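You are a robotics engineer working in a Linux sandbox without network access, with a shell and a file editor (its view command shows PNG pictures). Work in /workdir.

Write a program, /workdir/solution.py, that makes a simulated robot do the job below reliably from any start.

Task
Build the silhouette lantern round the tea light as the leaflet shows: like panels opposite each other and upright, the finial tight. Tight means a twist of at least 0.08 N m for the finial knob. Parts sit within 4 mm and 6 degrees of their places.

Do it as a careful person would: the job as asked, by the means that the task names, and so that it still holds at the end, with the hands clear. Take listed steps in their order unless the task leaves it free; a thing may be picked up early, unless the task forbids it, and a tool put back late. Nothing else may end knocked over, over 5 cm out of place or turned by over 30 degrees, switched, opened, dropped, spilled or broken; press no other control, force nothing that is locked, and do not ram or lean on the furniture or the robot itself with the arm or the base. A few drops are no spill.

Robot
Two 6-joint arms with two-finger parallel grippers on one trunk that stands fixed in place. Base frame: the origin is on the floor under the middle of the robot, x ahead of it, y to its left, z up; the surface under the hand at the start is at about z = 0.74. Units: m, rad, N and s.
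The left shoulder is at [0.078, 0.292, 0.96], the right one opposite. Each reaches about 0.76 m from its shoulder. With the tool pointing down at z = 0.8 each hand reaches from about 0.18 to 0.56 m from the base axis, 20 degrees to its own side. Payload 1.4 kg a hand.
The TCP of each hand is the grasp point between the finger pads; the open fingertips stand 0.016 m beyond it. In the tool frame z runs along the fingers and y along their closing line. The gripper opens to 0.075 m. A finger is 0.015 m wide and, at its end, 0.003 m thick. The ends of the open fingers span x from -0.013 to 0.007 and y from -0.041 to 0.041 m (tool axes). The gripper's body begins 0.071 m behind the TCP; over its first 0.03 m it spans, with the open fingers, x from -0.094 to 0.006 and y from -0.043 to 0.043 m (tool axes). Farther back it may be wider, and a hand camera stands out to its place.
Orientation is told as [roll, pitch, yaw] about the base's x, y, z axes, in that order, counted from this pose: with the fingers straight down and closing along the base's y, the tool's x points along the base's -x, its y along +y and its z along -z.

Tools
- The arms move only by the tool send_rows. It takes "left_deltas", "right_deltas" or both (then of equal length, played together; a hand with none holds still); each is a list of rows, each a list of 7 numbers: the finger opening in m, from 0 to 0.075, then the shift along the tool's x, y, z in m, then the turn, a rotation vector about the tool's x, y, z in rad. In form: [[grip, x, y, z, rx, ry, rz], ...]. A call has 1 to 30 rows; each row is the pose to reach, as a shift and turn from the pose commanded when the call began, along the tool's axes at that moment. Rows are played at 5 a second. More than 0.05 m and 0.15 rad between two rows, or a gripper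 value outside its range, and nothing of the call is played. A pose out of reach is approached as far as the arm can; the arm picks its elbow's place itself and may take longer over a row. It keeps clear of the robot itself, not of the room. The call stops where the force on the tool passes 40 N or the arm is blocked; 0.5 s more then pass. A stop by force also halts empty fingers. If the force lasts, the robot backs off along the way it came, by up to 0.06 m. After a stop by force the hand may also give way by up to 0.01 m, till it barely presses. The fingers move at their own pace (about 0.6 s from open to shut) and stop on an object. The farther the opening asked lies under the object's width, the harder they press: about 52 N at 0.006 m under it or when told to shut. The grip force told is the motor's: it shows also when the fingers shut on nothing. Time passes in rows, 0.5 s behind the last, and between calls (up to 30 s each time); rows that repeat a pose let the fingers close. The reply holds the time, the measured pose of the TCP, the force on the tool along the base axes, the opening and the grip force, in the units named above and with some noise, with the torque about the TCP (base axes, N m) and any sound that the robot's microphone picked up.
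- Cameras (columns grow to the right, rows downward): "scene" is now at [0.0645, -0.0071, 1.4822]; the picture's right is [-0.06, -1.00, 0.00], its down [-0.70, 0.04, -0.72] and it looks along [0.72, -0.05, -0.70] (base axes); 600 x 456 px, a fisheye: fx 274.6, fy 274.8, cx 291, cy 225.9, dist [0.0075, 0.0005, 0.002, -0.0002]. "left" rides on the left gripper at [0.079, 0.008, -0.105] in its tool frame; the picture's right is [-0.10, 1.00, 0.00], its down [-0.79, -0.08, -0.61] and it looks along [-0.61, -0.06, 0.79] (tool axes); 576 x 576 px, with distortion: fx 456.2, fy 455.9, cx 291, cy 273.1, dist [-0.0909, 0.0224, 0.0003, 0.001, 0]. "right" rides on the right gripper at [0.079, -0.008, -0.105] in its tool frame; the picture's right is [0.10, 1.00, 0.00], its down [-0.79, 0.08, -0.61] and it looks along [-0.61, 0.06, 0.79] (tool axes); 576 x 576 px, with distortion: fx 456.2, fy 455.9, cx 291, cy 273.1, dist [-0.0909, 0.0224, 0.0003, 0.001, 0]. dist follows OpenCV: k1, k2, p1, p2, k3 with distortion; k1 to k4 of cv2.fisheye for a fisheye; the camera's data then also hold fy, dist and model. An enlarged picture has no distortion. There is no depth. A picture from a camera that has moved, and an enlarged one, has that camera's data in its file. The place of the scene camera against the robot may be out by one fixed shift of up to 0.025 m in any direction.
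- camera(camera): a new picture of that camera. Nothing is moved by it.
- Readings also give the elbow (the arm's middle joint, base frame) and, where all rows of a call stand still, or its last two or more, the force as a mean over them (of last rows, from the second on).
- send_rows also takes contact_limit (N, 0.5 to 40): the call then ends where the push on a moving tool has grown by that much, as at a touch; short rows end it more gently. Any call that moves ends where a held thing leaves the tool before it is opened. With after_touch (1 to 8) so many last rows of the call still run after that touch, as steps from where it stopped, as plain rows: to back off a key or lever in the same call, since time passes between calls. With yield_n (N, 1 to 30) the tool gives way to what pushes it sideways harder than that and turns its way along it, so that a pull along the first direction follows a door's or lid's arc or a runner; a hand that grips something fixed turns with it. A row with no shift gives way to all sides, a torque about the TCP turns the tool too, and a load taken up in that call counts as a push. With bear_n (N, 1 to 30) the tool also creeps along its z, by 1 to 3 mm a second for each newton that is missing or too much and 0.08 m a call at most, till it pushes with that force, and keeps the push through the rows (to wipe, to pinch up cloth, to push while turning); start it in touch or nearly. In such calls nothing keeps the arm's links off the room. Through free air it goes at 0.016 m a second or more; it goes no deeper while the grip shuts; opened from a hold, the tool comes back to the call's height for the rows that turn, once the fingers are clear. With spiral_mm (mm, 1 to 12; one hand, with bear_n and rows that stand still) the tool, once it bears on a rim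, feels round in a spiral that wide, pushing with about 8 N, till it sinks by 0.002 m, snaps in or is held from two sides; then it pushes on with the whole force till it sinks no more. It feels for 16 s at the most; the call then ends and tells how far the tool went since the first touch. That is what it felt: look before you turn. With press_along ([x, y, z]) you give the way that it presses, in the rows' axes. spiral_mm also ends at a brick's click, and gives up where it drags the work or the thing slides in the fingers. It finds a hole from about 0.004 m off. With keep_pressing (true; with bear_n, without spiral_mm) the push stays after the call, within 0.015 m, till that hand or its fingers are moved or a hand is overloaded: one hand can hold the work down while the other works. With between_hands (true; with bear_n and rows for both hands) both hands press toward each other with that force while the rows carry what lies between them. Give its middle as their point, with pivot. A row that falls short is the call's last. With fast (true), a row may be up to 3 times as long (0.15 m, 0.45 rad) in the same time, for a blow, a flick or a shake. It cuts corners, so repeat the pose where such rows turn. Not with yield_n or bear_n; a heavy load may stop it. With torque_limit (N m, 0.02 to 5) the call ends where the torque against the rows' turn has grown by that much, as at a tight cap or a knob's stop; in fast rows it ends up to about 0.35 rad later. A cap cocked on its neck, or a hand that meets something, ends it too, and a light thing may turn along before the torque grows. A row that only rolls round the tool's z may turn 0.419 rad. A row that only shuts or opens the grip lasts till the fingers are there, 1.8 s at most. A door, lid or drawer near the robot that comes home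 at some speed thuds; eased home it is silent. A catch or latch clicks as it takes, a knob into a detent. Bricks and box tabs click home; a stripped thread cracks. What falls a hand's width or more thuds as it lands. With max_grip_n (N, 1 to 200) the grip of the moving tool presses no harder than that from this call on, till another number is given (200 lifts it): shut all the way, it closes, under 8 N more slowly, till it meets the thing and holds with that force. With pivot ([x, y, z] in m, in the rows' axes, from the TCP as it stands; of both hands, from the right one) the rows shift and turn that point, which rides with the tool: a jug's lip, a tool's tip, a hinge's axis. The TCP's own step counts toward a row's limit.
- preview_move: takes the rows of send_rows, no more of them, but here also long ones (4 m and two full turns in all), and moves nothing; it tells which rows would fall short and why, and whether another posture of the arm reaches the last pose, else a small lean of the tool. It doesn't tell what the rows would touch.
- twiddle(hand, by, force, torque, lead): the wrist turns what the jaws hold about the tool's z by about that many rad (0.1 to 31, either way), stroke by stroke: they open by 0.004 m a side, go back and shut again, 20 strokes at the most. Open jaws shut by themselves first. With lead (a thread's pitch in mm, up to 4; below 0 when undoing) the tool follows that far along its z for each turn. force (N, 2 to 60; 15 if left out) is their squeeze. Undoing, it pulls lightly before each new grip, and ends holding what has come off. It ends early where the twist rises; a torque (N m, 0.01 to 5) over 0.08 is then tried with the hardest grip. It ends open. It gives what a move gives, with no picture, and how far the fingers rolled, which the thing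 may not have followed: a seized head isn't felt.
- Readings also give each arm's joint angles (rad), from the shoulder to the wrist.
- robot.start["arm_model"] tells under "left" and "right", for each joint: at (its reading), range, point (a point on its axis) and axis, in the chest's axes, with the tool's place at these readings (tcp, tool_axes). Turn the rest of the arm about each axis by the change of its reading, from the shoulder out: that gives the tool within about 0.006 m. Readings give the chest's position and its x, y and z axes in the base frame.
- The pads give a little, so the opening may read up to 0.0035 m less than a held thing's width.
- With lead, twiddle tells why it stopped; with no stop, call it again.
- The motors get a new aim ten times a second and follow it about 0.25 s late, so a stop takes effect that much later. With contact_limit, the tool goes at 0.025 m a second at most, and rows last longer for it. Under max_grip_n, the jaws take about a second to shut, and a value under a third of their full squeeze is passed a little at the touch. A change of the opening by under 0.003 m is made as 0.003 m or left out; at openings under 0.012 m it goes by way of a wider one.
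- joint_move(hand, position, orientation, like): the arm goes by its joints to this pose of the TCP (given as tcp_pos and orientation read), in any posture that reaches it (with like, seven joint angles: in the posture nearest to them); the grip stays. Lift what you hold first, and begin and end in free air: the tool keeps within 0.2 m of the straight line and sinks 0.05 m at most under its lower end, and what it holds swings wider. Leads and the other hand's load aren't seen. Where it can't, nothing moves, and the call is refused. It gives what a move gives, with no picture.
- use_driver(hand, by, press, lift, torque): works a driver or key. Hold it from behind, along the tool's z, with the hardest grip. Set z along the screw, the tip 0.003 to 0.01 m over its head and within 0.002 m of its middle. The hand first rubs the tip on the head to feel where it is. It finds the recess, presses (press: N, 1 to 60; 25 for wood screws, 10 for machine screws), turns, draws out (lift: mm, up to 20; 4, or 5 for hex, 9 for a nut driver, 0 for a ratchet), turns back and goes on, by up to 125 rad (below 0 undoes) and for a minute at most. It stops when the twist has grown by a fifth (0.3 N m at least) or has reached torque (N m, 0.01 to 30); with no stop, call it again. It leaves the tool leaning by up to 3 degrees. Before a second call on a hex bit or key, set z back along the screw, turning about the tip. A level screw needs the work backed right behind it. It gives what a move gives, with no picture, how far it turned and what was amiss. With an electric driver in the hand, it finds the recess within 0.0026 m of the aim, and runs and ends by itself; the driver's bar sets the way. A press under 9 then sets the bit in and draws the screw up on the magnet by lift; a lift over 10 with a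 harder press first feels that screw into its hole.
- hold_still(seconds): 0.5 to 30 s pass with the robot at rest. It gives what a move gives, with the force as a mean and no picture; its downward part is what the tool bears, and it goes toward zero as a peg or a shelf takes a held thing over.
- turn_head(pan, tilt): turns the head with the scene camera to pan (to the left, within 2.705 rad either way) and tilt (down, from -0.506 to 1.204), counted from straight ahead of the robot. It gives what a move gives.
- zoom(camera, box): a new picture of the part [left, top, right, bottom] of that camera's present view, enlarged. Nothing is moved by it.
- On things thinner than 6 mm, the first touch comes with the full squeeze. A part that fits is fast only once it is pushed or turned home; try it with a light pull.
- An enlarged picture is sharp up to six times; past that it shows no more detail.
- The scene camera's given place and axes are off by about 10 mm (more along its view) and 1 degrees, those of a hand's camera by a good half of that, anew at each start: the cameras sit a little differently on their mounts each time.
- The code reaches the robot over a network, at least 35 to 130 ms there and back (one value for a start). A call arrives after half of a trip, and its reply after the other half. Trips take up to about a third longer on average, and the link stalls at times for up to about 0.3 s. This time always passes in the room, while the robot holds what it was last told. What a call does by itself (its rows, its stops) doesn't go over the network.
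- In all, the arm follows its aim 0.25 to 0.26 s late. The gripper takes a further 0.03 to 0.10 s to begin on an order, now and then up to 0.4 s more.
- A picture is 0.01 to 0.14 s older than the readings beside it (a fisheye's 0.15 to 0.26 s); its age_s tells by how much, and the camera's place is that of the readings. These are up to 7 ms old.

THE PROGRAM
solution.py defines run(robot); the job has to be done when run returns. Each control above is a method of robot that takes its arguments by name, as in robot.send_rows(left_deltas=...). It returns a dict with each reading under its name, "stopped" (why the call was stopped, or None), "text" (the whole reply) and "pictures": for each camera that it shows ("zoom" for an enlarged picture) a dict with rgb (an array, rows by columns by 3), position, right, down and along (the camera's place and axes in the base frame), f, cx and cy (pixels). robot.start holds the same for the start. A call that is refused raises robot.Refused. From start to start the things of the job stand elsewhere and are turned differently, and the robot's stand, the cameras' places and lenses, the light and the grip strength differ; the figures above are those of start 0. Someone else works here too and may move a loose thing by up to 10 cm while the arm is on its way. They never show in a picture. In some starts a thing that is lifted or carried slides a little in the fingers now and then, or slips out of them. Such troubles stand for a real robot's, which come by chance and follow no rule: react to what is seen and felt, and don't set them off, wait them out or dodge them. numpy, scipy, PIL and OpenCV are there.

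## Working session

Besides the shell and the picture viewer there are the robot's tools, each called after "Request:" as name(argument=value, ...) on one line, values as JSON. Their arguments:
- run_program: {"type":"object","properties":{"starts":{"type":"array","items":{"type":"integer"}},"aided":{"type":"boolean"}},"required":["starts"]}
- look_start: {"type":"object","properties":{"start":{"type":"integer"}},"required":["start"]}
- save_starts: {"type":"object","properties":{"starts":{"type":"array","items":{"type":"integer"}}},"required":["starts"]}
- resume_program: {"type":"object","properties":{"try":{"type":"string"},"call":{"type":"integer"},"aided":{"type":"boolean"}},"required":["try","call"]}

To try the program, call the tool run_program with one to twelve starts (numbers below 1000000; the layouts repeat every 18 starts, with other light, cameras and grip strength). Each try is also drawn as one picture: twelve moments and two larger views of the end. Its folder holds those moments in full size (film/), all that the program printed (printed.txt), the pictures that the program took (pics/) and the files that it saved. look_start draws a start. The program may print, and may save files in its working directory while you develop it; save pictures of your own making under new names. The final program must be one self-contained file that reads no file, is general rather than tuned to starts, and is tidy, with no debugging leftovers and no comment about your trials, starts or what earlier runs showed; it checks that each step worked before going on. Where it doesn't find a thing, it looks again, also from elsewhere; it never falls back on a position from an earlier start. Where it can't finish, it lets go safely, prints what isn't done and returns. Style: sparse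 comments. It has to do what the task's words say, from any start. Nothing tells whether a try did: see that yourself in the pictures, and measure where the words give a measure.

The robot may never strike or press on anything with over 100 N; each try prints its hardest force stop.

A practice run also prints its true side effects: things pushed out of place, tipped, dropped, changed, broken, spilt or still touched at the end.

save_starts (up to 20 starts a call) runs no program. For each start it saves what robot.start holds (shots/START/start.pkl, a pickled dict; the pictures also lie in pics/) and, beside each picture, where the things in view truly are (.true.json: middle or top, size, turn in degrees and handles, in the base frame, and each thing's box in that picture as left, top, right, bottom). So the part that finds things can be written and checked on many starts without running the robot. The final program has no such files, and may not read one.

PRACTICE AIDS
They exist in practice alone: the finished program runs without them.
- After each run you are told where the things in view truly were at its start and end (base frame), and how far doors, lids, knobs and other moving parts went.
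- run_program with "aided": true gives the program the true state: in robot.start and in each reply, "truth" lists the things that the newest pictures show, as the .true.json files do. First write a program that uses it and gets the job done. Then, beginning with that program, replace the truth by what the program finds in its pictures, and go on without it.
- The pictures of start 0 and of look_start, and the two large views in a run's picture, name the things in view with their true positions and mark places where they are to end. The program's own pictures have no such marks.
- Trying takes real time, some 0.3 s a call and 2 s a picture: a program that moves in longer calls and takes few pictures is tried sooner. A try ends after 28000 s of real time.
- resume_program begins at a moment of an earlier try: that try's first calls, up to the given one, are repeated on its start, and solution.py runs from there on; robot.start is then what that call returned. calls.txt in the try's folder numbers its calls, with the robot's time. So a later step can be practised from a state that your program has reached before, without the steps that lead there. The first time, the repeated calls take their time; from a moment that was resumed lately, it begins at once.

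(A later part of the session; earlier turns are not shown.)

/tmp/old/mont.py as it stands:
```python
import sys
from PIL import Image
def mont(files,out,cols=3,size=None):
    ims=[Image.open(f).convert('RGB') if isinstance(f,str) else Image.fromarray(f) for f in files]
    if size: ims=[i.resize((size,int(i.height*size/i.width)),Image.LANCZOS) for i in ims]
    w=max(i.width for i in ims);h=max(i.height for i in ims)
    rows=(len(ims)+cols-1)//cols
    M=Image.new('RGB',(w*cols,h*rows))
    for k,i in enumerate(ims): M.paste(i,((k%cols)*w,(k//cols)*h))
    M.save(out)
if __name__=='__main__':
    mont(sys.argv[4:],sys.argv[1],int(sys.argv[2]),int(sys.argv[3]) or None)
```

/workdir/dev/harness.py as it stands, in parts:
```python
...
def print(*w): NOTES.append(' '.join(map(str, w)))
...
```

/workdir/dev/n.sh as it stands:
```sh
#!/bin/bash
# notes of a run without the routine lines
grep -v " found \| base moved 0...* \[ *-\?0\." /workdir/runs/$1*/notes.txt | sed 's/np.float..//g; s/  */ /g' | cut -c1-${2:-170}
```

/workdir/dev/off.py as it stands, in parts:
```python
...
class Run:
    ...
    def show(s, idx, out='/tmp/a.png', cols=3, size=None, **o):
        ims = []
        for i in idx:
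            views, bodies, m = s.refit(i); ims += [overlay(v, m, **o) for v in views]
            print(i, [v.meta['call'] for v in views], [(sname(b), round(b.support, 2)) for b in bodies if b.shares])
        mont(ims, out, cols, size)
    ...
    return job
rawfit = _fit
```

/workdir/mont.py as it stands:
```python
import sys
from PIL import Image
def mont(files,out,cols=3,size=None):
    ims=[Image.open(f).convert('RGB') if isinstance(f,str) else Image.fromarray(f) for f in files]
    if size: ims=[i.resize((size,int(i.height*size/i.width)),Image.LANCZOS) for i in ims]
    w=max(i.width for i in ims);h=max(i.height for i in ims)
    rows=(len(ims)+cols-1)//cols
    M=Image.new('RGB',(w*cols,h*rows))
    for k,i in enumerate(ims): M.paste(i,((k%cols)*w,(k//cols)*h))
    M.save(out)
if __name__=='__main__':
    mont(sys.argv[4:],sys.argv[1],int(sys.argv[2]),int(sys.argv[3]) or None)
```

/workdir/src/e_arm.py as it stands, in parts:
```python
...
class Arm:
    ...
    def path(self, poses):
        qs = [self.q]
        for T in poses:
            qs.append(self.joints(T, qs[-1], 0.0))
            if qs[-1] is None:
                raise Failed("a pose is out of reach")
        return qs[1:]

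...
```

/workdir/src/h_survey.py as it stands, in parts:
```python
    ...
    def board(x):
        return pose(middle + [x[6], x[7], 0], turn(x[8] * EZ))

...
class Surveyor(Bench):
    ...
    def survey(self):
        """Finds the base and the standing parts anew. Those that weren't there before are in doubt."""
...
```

View /tmp/a.png

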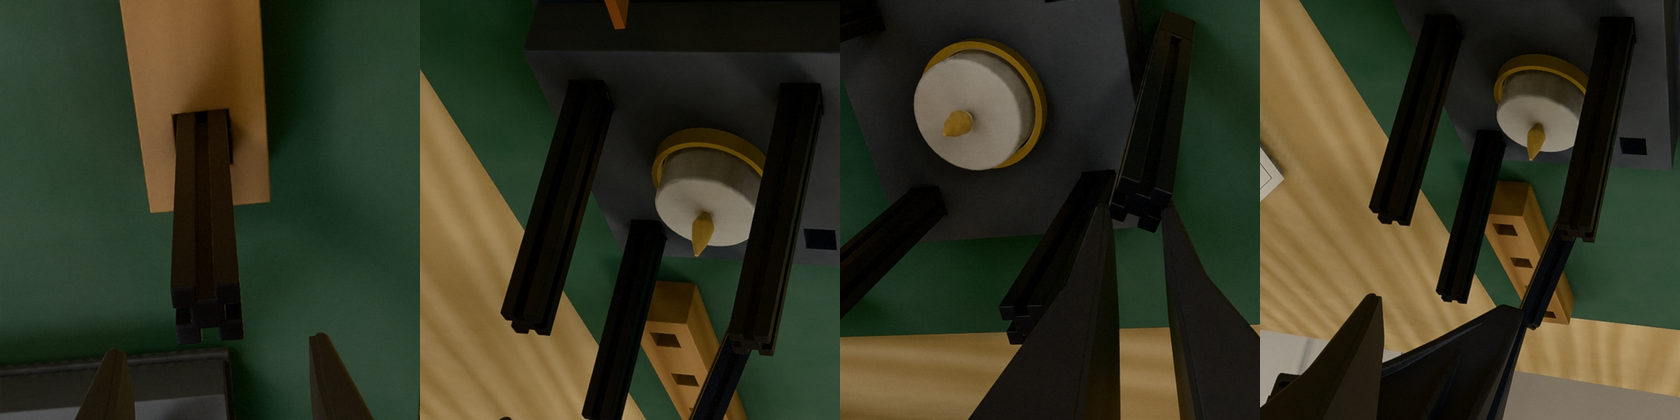

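```bash
cd /workdir
dev/n.sh 035_start99 170 | sed -n '/checkpoint 6 /,/checkpoint 7 /p' | cut -c1-130 | head -70
```

```text
## checkpoint 6 call 267 t 477.2
 270 f143 spot panel 0.96 [ 1.3 -0.3 -0.2 -64.3 -0.6 -0.6]
 275 f143 take right 10.0 [ 1.1 0.2 0.6 -2.7 4.2 1.6] 0.0015
 279 f144 watch 47 0.83 0.68
 285 f150 line up [-0.4 -1.5 -1.3] [ 0. -0. 1.3] 0.82
 288 f153 line up [-0.17 -0.57 -0.09] [ 0.8 3.7 -3.6] 0.86
 292 f156 hook [-34.1 0.7 80.1] tops [-35.5 -0.3] [38.8 -0.5] [0.79 0.67 0.78]
 296 f159 centre [-31.5 0.5 75.5] tops [-37.1 -0.3] [37.1 -0.1] [0.87 0.71 0.79]
 299 f162 centre [-32.6 -0.3 45.5] tops [-36.5 0.5] [38.2 -0.1] [0.82 0.79 0.82]
 303 f165 centre [-31.4 1.4 41.6] tops [-39. -0.1] [37.7 0.1] [0.8 0.83 0.81]
 312 f174 line up [ 0.1 -1.8 -0.6] [-2.8 -5.9 2.9] 0.84
 315 f177 line up [-0.3 1.2 1.2] [1.6 3.3 3.2] 0.89
 319 f180 hook [-33.7 0. 80.4] tops [-35.6 0.6] [38.6 0.7] [0.78 0.65 0.77]
 323 f183 centre [-32. -1.1 76.3] tops [-36.6 0.3] [39.6 2.1] [0.8 0.79 0.81]
 327 f186 centre [-31.2 -0.4 75.8] tops [-37.2 0.3] [38.4 -0.1] [0.82 0.65 0.73]
 331 f189 centre [-34.4 0. 74.2] tops [-36.9 0.3] [40.5 0.9] [0.89 0.79 0.79]
 335 f192 centre [-31.5 -1.7 77.7] tops [-37.1 0.3] [38.6 -0.2] [0.86 0.81 0.69]
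 339 f195 centre [-34.3 -0.1 74.3] tops [-37. 0.4] [40.7 1.2] [0.78 0.71 0.75]
 350 f204 line up [1.1 0.1 1.8] [-2.3 -2.1 -2.6] 0.88
 354 f207 hook [-34. 0.6 81.3] tops [-35.6 0.1] [38.5 -0.2] [0.83 0.68 0.78]
 358 f210 centre [-31.9 -0.6 75.4] tops [-36.6 0.4] [40.3 1.3] [0.86 0.7 0.76]
 362 f213 centre [-33.5 0.1 74.3] tops [-36.6 0.5] [40.1 0. ] [0.88 0.76 0.8 ]
 366 f216 centre [-31.9 -0.6 75.7] tops [-36.8 0.3] [39.6 -0.2] [0.85 0.7 0.74]
 370 f219 centre [-34.7 0.5 73.7] tops [-36.8 0.1] [41.5 0.2] [0.84 0.8 0.8 ]
 374 f222 centre [-31.8 0.3 77.2] tops [-36.7 0.3] [39.4 -0.2] [0.84 0.7 0.76]
 385 f231 line up [ 1. -1.9 0.5] [-1.2 -8.4 -5. ] 0.84
 388 f234 line up [-0.37 0.03 0.23] [-0.2 6. 0. ] 0.88
 392 f237 hook [-33.6 -0.7 80.2] tops [-36. 0.4] [41.4 1.6] [0.84 0.64 0.69]
 396 f240 centre [-34.3 0.4 75.8] tops [-36.9 0.2] [41.7 0.7] [0.87 0.77 0.76]
 400 f243 centre [-30.7 -1.8 78.1] tops [-37.9 0.2] [38.9 -0.2] [0.81 0.81 0.7 ]
 409 f252 line up [ 0.34 -0.42 0.18] [ 1.3 -3.2 0.9] 0.82
 413 f255 hook [-35. 1.6 83.2] tops [-35.3 -0.5] [39. -0.8] [0.79 0.67 0.76]
 417 f258 centre [-32.6 0.4 75. ] tops [-36.6 0.2] [40.4 0.4] [0.85 0.74 0.81]
 421 f261 centre [-32.1 0.2 75.8] tops [-36.7 0.4] [38.8 -0.1] [0.86 0.73 0.78]
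 425 f264 centre [-34. -0.2 74. ] tops [-37. 0.4] [40.1 1.3] [0.88 0.74 0.8 ]
 429 f267 centre [-32.8 0.6 77.5] tops [-36.6 -0.1] [39.7 -0.6] [0.86 0.68 0.75]
 433 f270 centre [-33.3 -0.3 75.1] tops [-36.7 0.4] [40.5 -0.2] [0.75 0.7 0.75]
 441 f274 watch 44 0.83 0.88
 447 f280 line up [ 0.53 -0.68 -0.71] [ 7.4 1. -0.9] 0.74
 451 f283 hook [-34.2 -1.3 81.8] tops [-36. 0.1] [37.3 2. ] [0.73 0.9 0.89]
 455 f286 centre [-32.5 -0.8 76.4] tops [-36.7 0.3] [36.4 0.8] [0.76 0.71 0.82]
 458 f289 centre [-31.9 -0.2 45.9] tops [-36.4 -0. ] [34.7 0. ] [0.83 0.73 0.85]
 461 f293 slid? slid 0.63 0.64 [ 0.12 -0. 0.05] [ -8.1 -0.5 2.1 0.3 126.7 1.8]
 466 f296 confirm panel 0.88 [ 0.3 -0. 0.4 -1.7 0.1 2.3]
## checkpoint 7 call 466 t 758.3
```

```bash
cd /workdir && cat > /tmp/q.py <<'E'
from dev.off import *
fs=sorted(glob.glob('runs/035_start96/pics/*zoom.png'),key=lambda f:int(os.path.basename(f).split('_')[0]))
Z=[int(l.split()[0]) for l in open('runs/035_start96/calls.txt') if 'zoom' in l]
print(len(fs),len(Z),fs[-3:])
F=dict(zip(Z[::-1],fs[::-1]))
mont([np.array(Image.open(F[c]).convert('RGB')) for c in (402,403,405,406,409,410,412,413)],'/tmp/a.png',4,480)
E
PYTHONPATH=/workdir python3 /tmp/q.py
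```

```text
219 219 ['runs/035_start96/pics/540_zoom.png', 'runs/035_start96/pics/541_zoom.png', 'runs/035_start96/pics/542_zoom.png']
```

View /tmp/a.png

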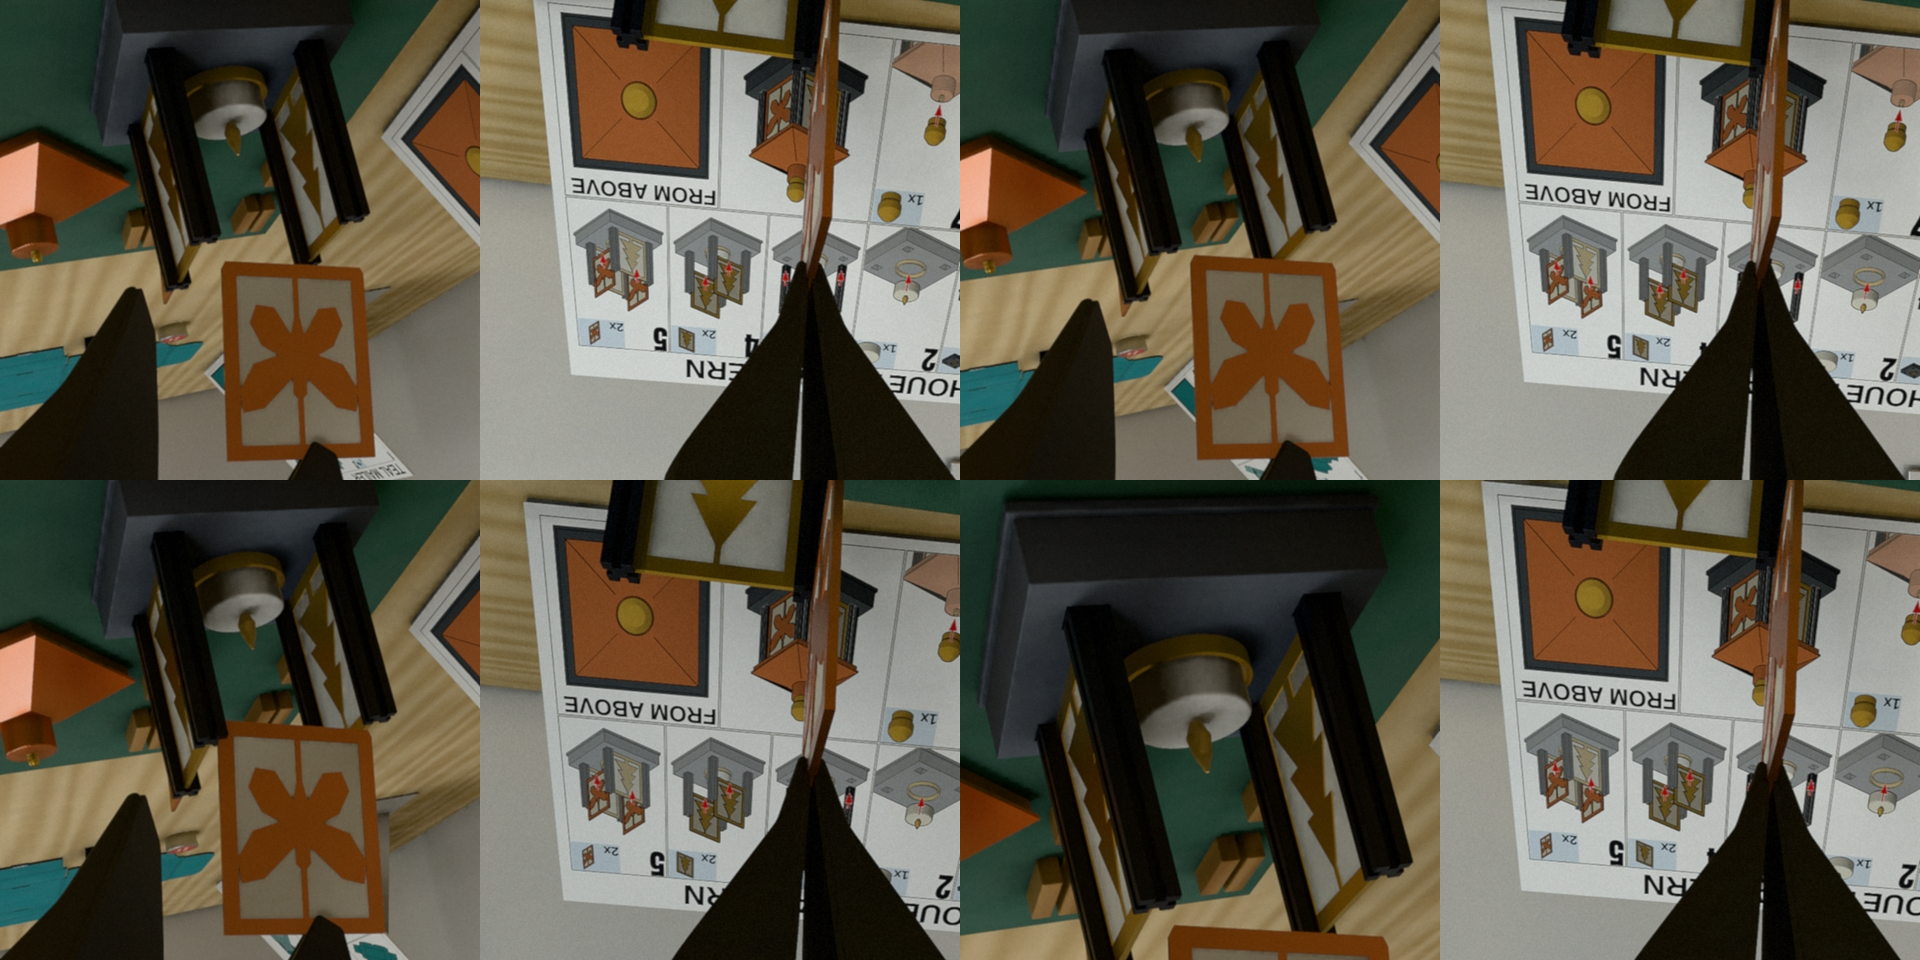

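```bash
cd /workdir && sed -i "s/^rawfit = _fit/rawfit = _fit\ndef note(*w): pass/" dev/off.py && OMP_NUM_THREADS=1 PYTHONPATH=/workdir python3 /tmp/q.py
```

```text
start 92 MB peak; now 90
run 105 MB peak; now 103
228 440 MB peak; now 278
248 573 MB peak; now 409
259 701 MB peak; now 538
298 717 MB peak; now 591
fallen 717 MB peak; now 628
```

```bash
cd /workdir && dev/n.sh 035_start91 170 | tr -d '\n' | sed 's/ [0-9]* f[0-9]* /\n&/g' | awk '$1>=255 && $1<=440' | cut -c1-170;  cat > /tmp/q.py <<'E'
from dev.off import *
r=Run('035_start91')
r.show([113,122,123,124,125,126,127],cols=4,size=420)
E
PYTHONPATH=/workdir python3 /tmp/q.py
```

```text
 259 f105 tumbled post 0.58 [322.1 53.7 754.7] 0.0057
 268 f109 examined post [(0.68), (0.69)] [-69.6 0. -18.2] -0.0053
 274 f113 examined post [(0.59), (0.65)] [-65.3 111.3 -32.2] 0.0107
 274 f113 ends [((0.034978107), None), ((0.018131496), None)]
 278 f114 spot post 0.64 [ -3.7 -0.8 11.3 16.6 2.5 -10.2]
 282 f114 take left 0.0 [ 1.6 1.2 12.3 -4.1 -9.2 5.4] 0.0297
 284 f114 TROUBLE the fingers don't get hold of the post## checkpoint 4+++ call 298 t 596.4
 309 f114 tumbled post 0.58 [320.9 54.8 758.2] -0.0344
 318 f118 examined post [(0.62), (0.63)] [-69. 0.6 -19.7] -0.0078
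 324 f122 examined post [(0.7), (0.81)] [-66.7 108.9 -25.1] 0.0042
 324 f122 ends [((0.13191827), None), ((0.01518326), None)]
 327 f123 spot post 0.71 [ -0.9 -2.4 10.6 17.1 0.8 -23.6]
 333 f123 take left 0.0 [ 1.8 3.1 6.5 -10. -5.2 9.9] 0.0116
 335 f124 spot post 0.94 [ -0.2 9.3 -13.3 34.5 3. 0.7]
 335 f124 meeting 2.46 [[ 0.04 -0.97 -0.25] [ 0.29 0.1 0.89]]
 337 f125 spot post 0.94 [ 0.1 0.3 -0.5 -2.9 1.7 -0. ]
 340 f127 TROUBLE the post isn't seen in the other hand
 366 f127 base moved 0.76 [ 1.8 -0.3 -0. 0. -0. -21.3]## checkpoint 4++++ call 366 t 767.9
 367 f128 spot post 0.95 [ 0.1 -0.1 -0.1 -38.6 1. -0.5]
 367 f128 meeting 2.52 [[-0.26 -0.87 -0.42] [ 0.36 0.11 0.95]] [call 369 send_rows] stopped in row 16 (left hand): the held thing left the tool; the commanded pose is now
 369 f128 TROUBLE the post has slipped out of the fingers
 385 f128 base moved 0.75 [ 1.8 -0.3 -0. 0. -0. -21.7]## checkpoint 4+++++ call 385 t 835.8
 396 f128 tumbled post 0.75 [365. 417.5 747.2] 0.0102
 402 f134 examined post [(0.73), (0.98)] [-73.6 402.9 -29.5] -0.0158
 402 f134 ends [((0.17711163), None), ((0.0055919643), None)]
 405 f135 spot post 0.97 [-0.9 1.7 1.8 1.5 -0.6 20.6]
 410 f135 take left 0.0 [-2.3 0.8 0.1 -0.8 -6.6 0.3] 0.0116
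 412 f136 spot post 0.95 [-0.1 2.6 -2.6 40.4 4.2 -0.5]
 412 f136 meeting 2.15 [[-0.22 -0.65 -0.73] [ 0.29 0.05 0.96]]
 415 f137 spot post 0.95 [ 0. -0.8 0.5 -46.8 2.8 -0.9]
 418 f138 meet 0.85 [ 1.8 2.7 0.7 1.8 -0.9 1.4]
 420 f139 meet 0.85 [ 0.5 2.3 -1.4 0.1 1.5 2. ]
 425 f139 take right 0.0 [-0.2 0.2 0.1 -3.2 -1.8 0.8] 0.0116
 432 f140 watch 64 0.29 0.93
 440 f146 line up [ 0.5 -1.1 -3.1] [-2.5 -0.6 -5.1] 0.87
113 [278] [('POST', np.float64(0.64))]
122 [327] [('POST', np.float64(0.71))]
123 [335] [('POST', np.float64(0.94))]
124 [337] [('POST', np.float64(0.94))]
125 [340] []
126 [340] []
127 [367] [('POST', np.float64(0.95))]
```

View /tmp/a.png

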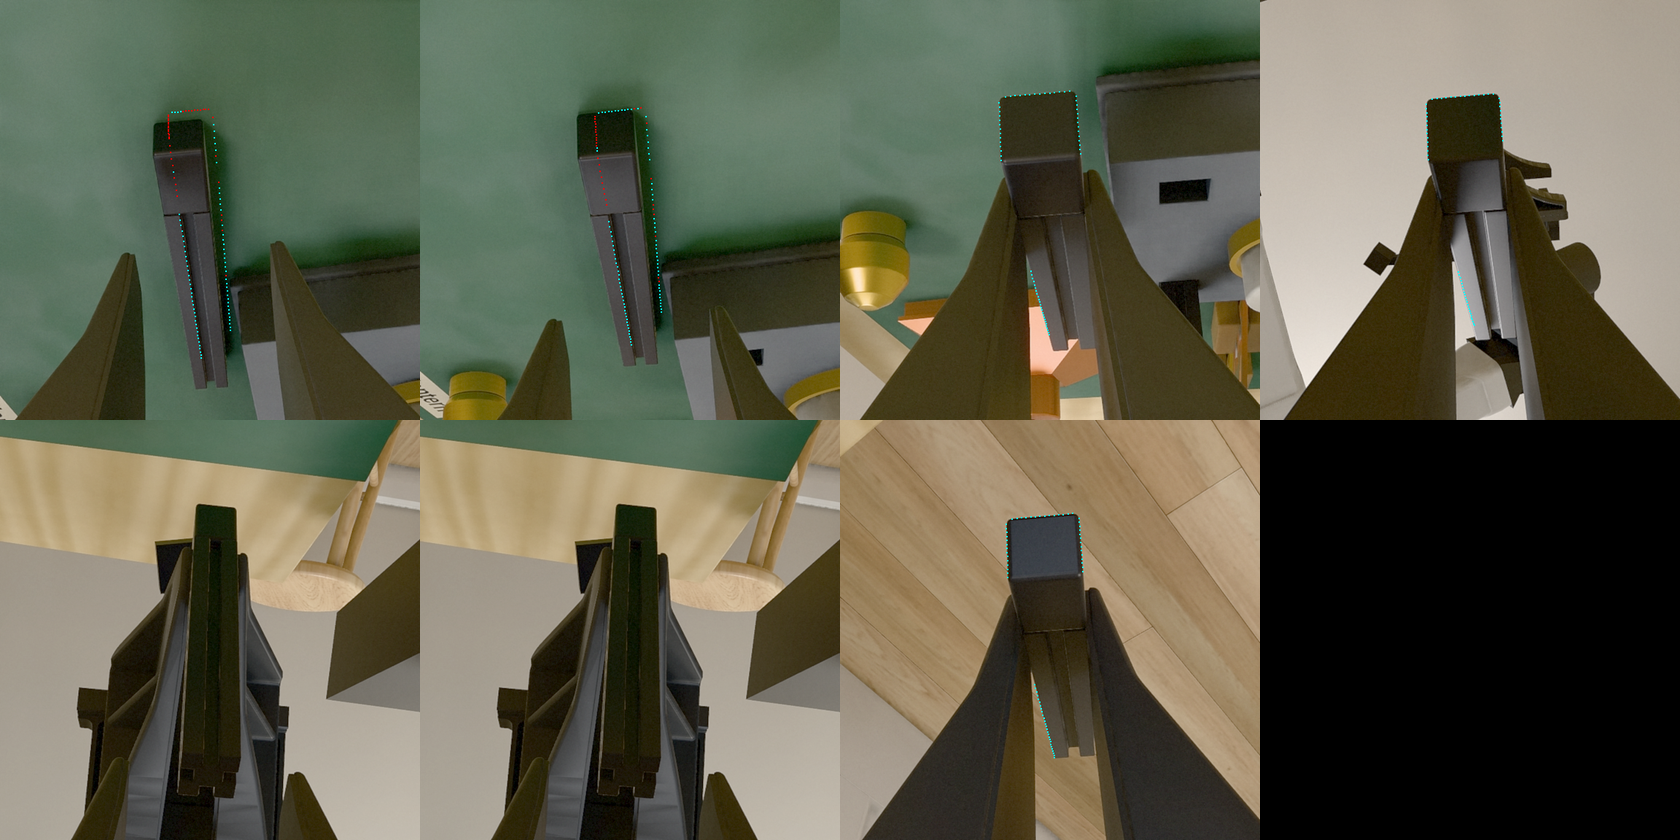

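```bash
cd /workdir && ls && wc -l src/*.py && cat build.sh
```

```text
__pycache__
bak
build.sh
dev
mont.py
pics
runs
shots
solution.py
src
start0
    99 src/a_geom.py
    74 src/b_shape.py
   238 src/c_vision.py
   122 src/d_models.py
   263 src/e_arm.py
   139 src/f_room.py
   140 src/g_parts.py
   277 src/h_bench.py
   251 src/h_survey.py
   186 src/h_tumble.py
   211 src/i_carry.py
   354 src/i_fit.py
    89 src/j_run.py
  2443 total
#!/bin/bash
# ./build.sh            -> final solution.py ; ./build.sh exp.py -> dev build with harness + experiment
cd /workdir
if [ -z "$1" ]; then cat src/*.py > solution.py; else cat src/*.py dev/harness.py "$@" > solution.py; fi
python3 -m py_compile solution.py && wc -l solution.py
```

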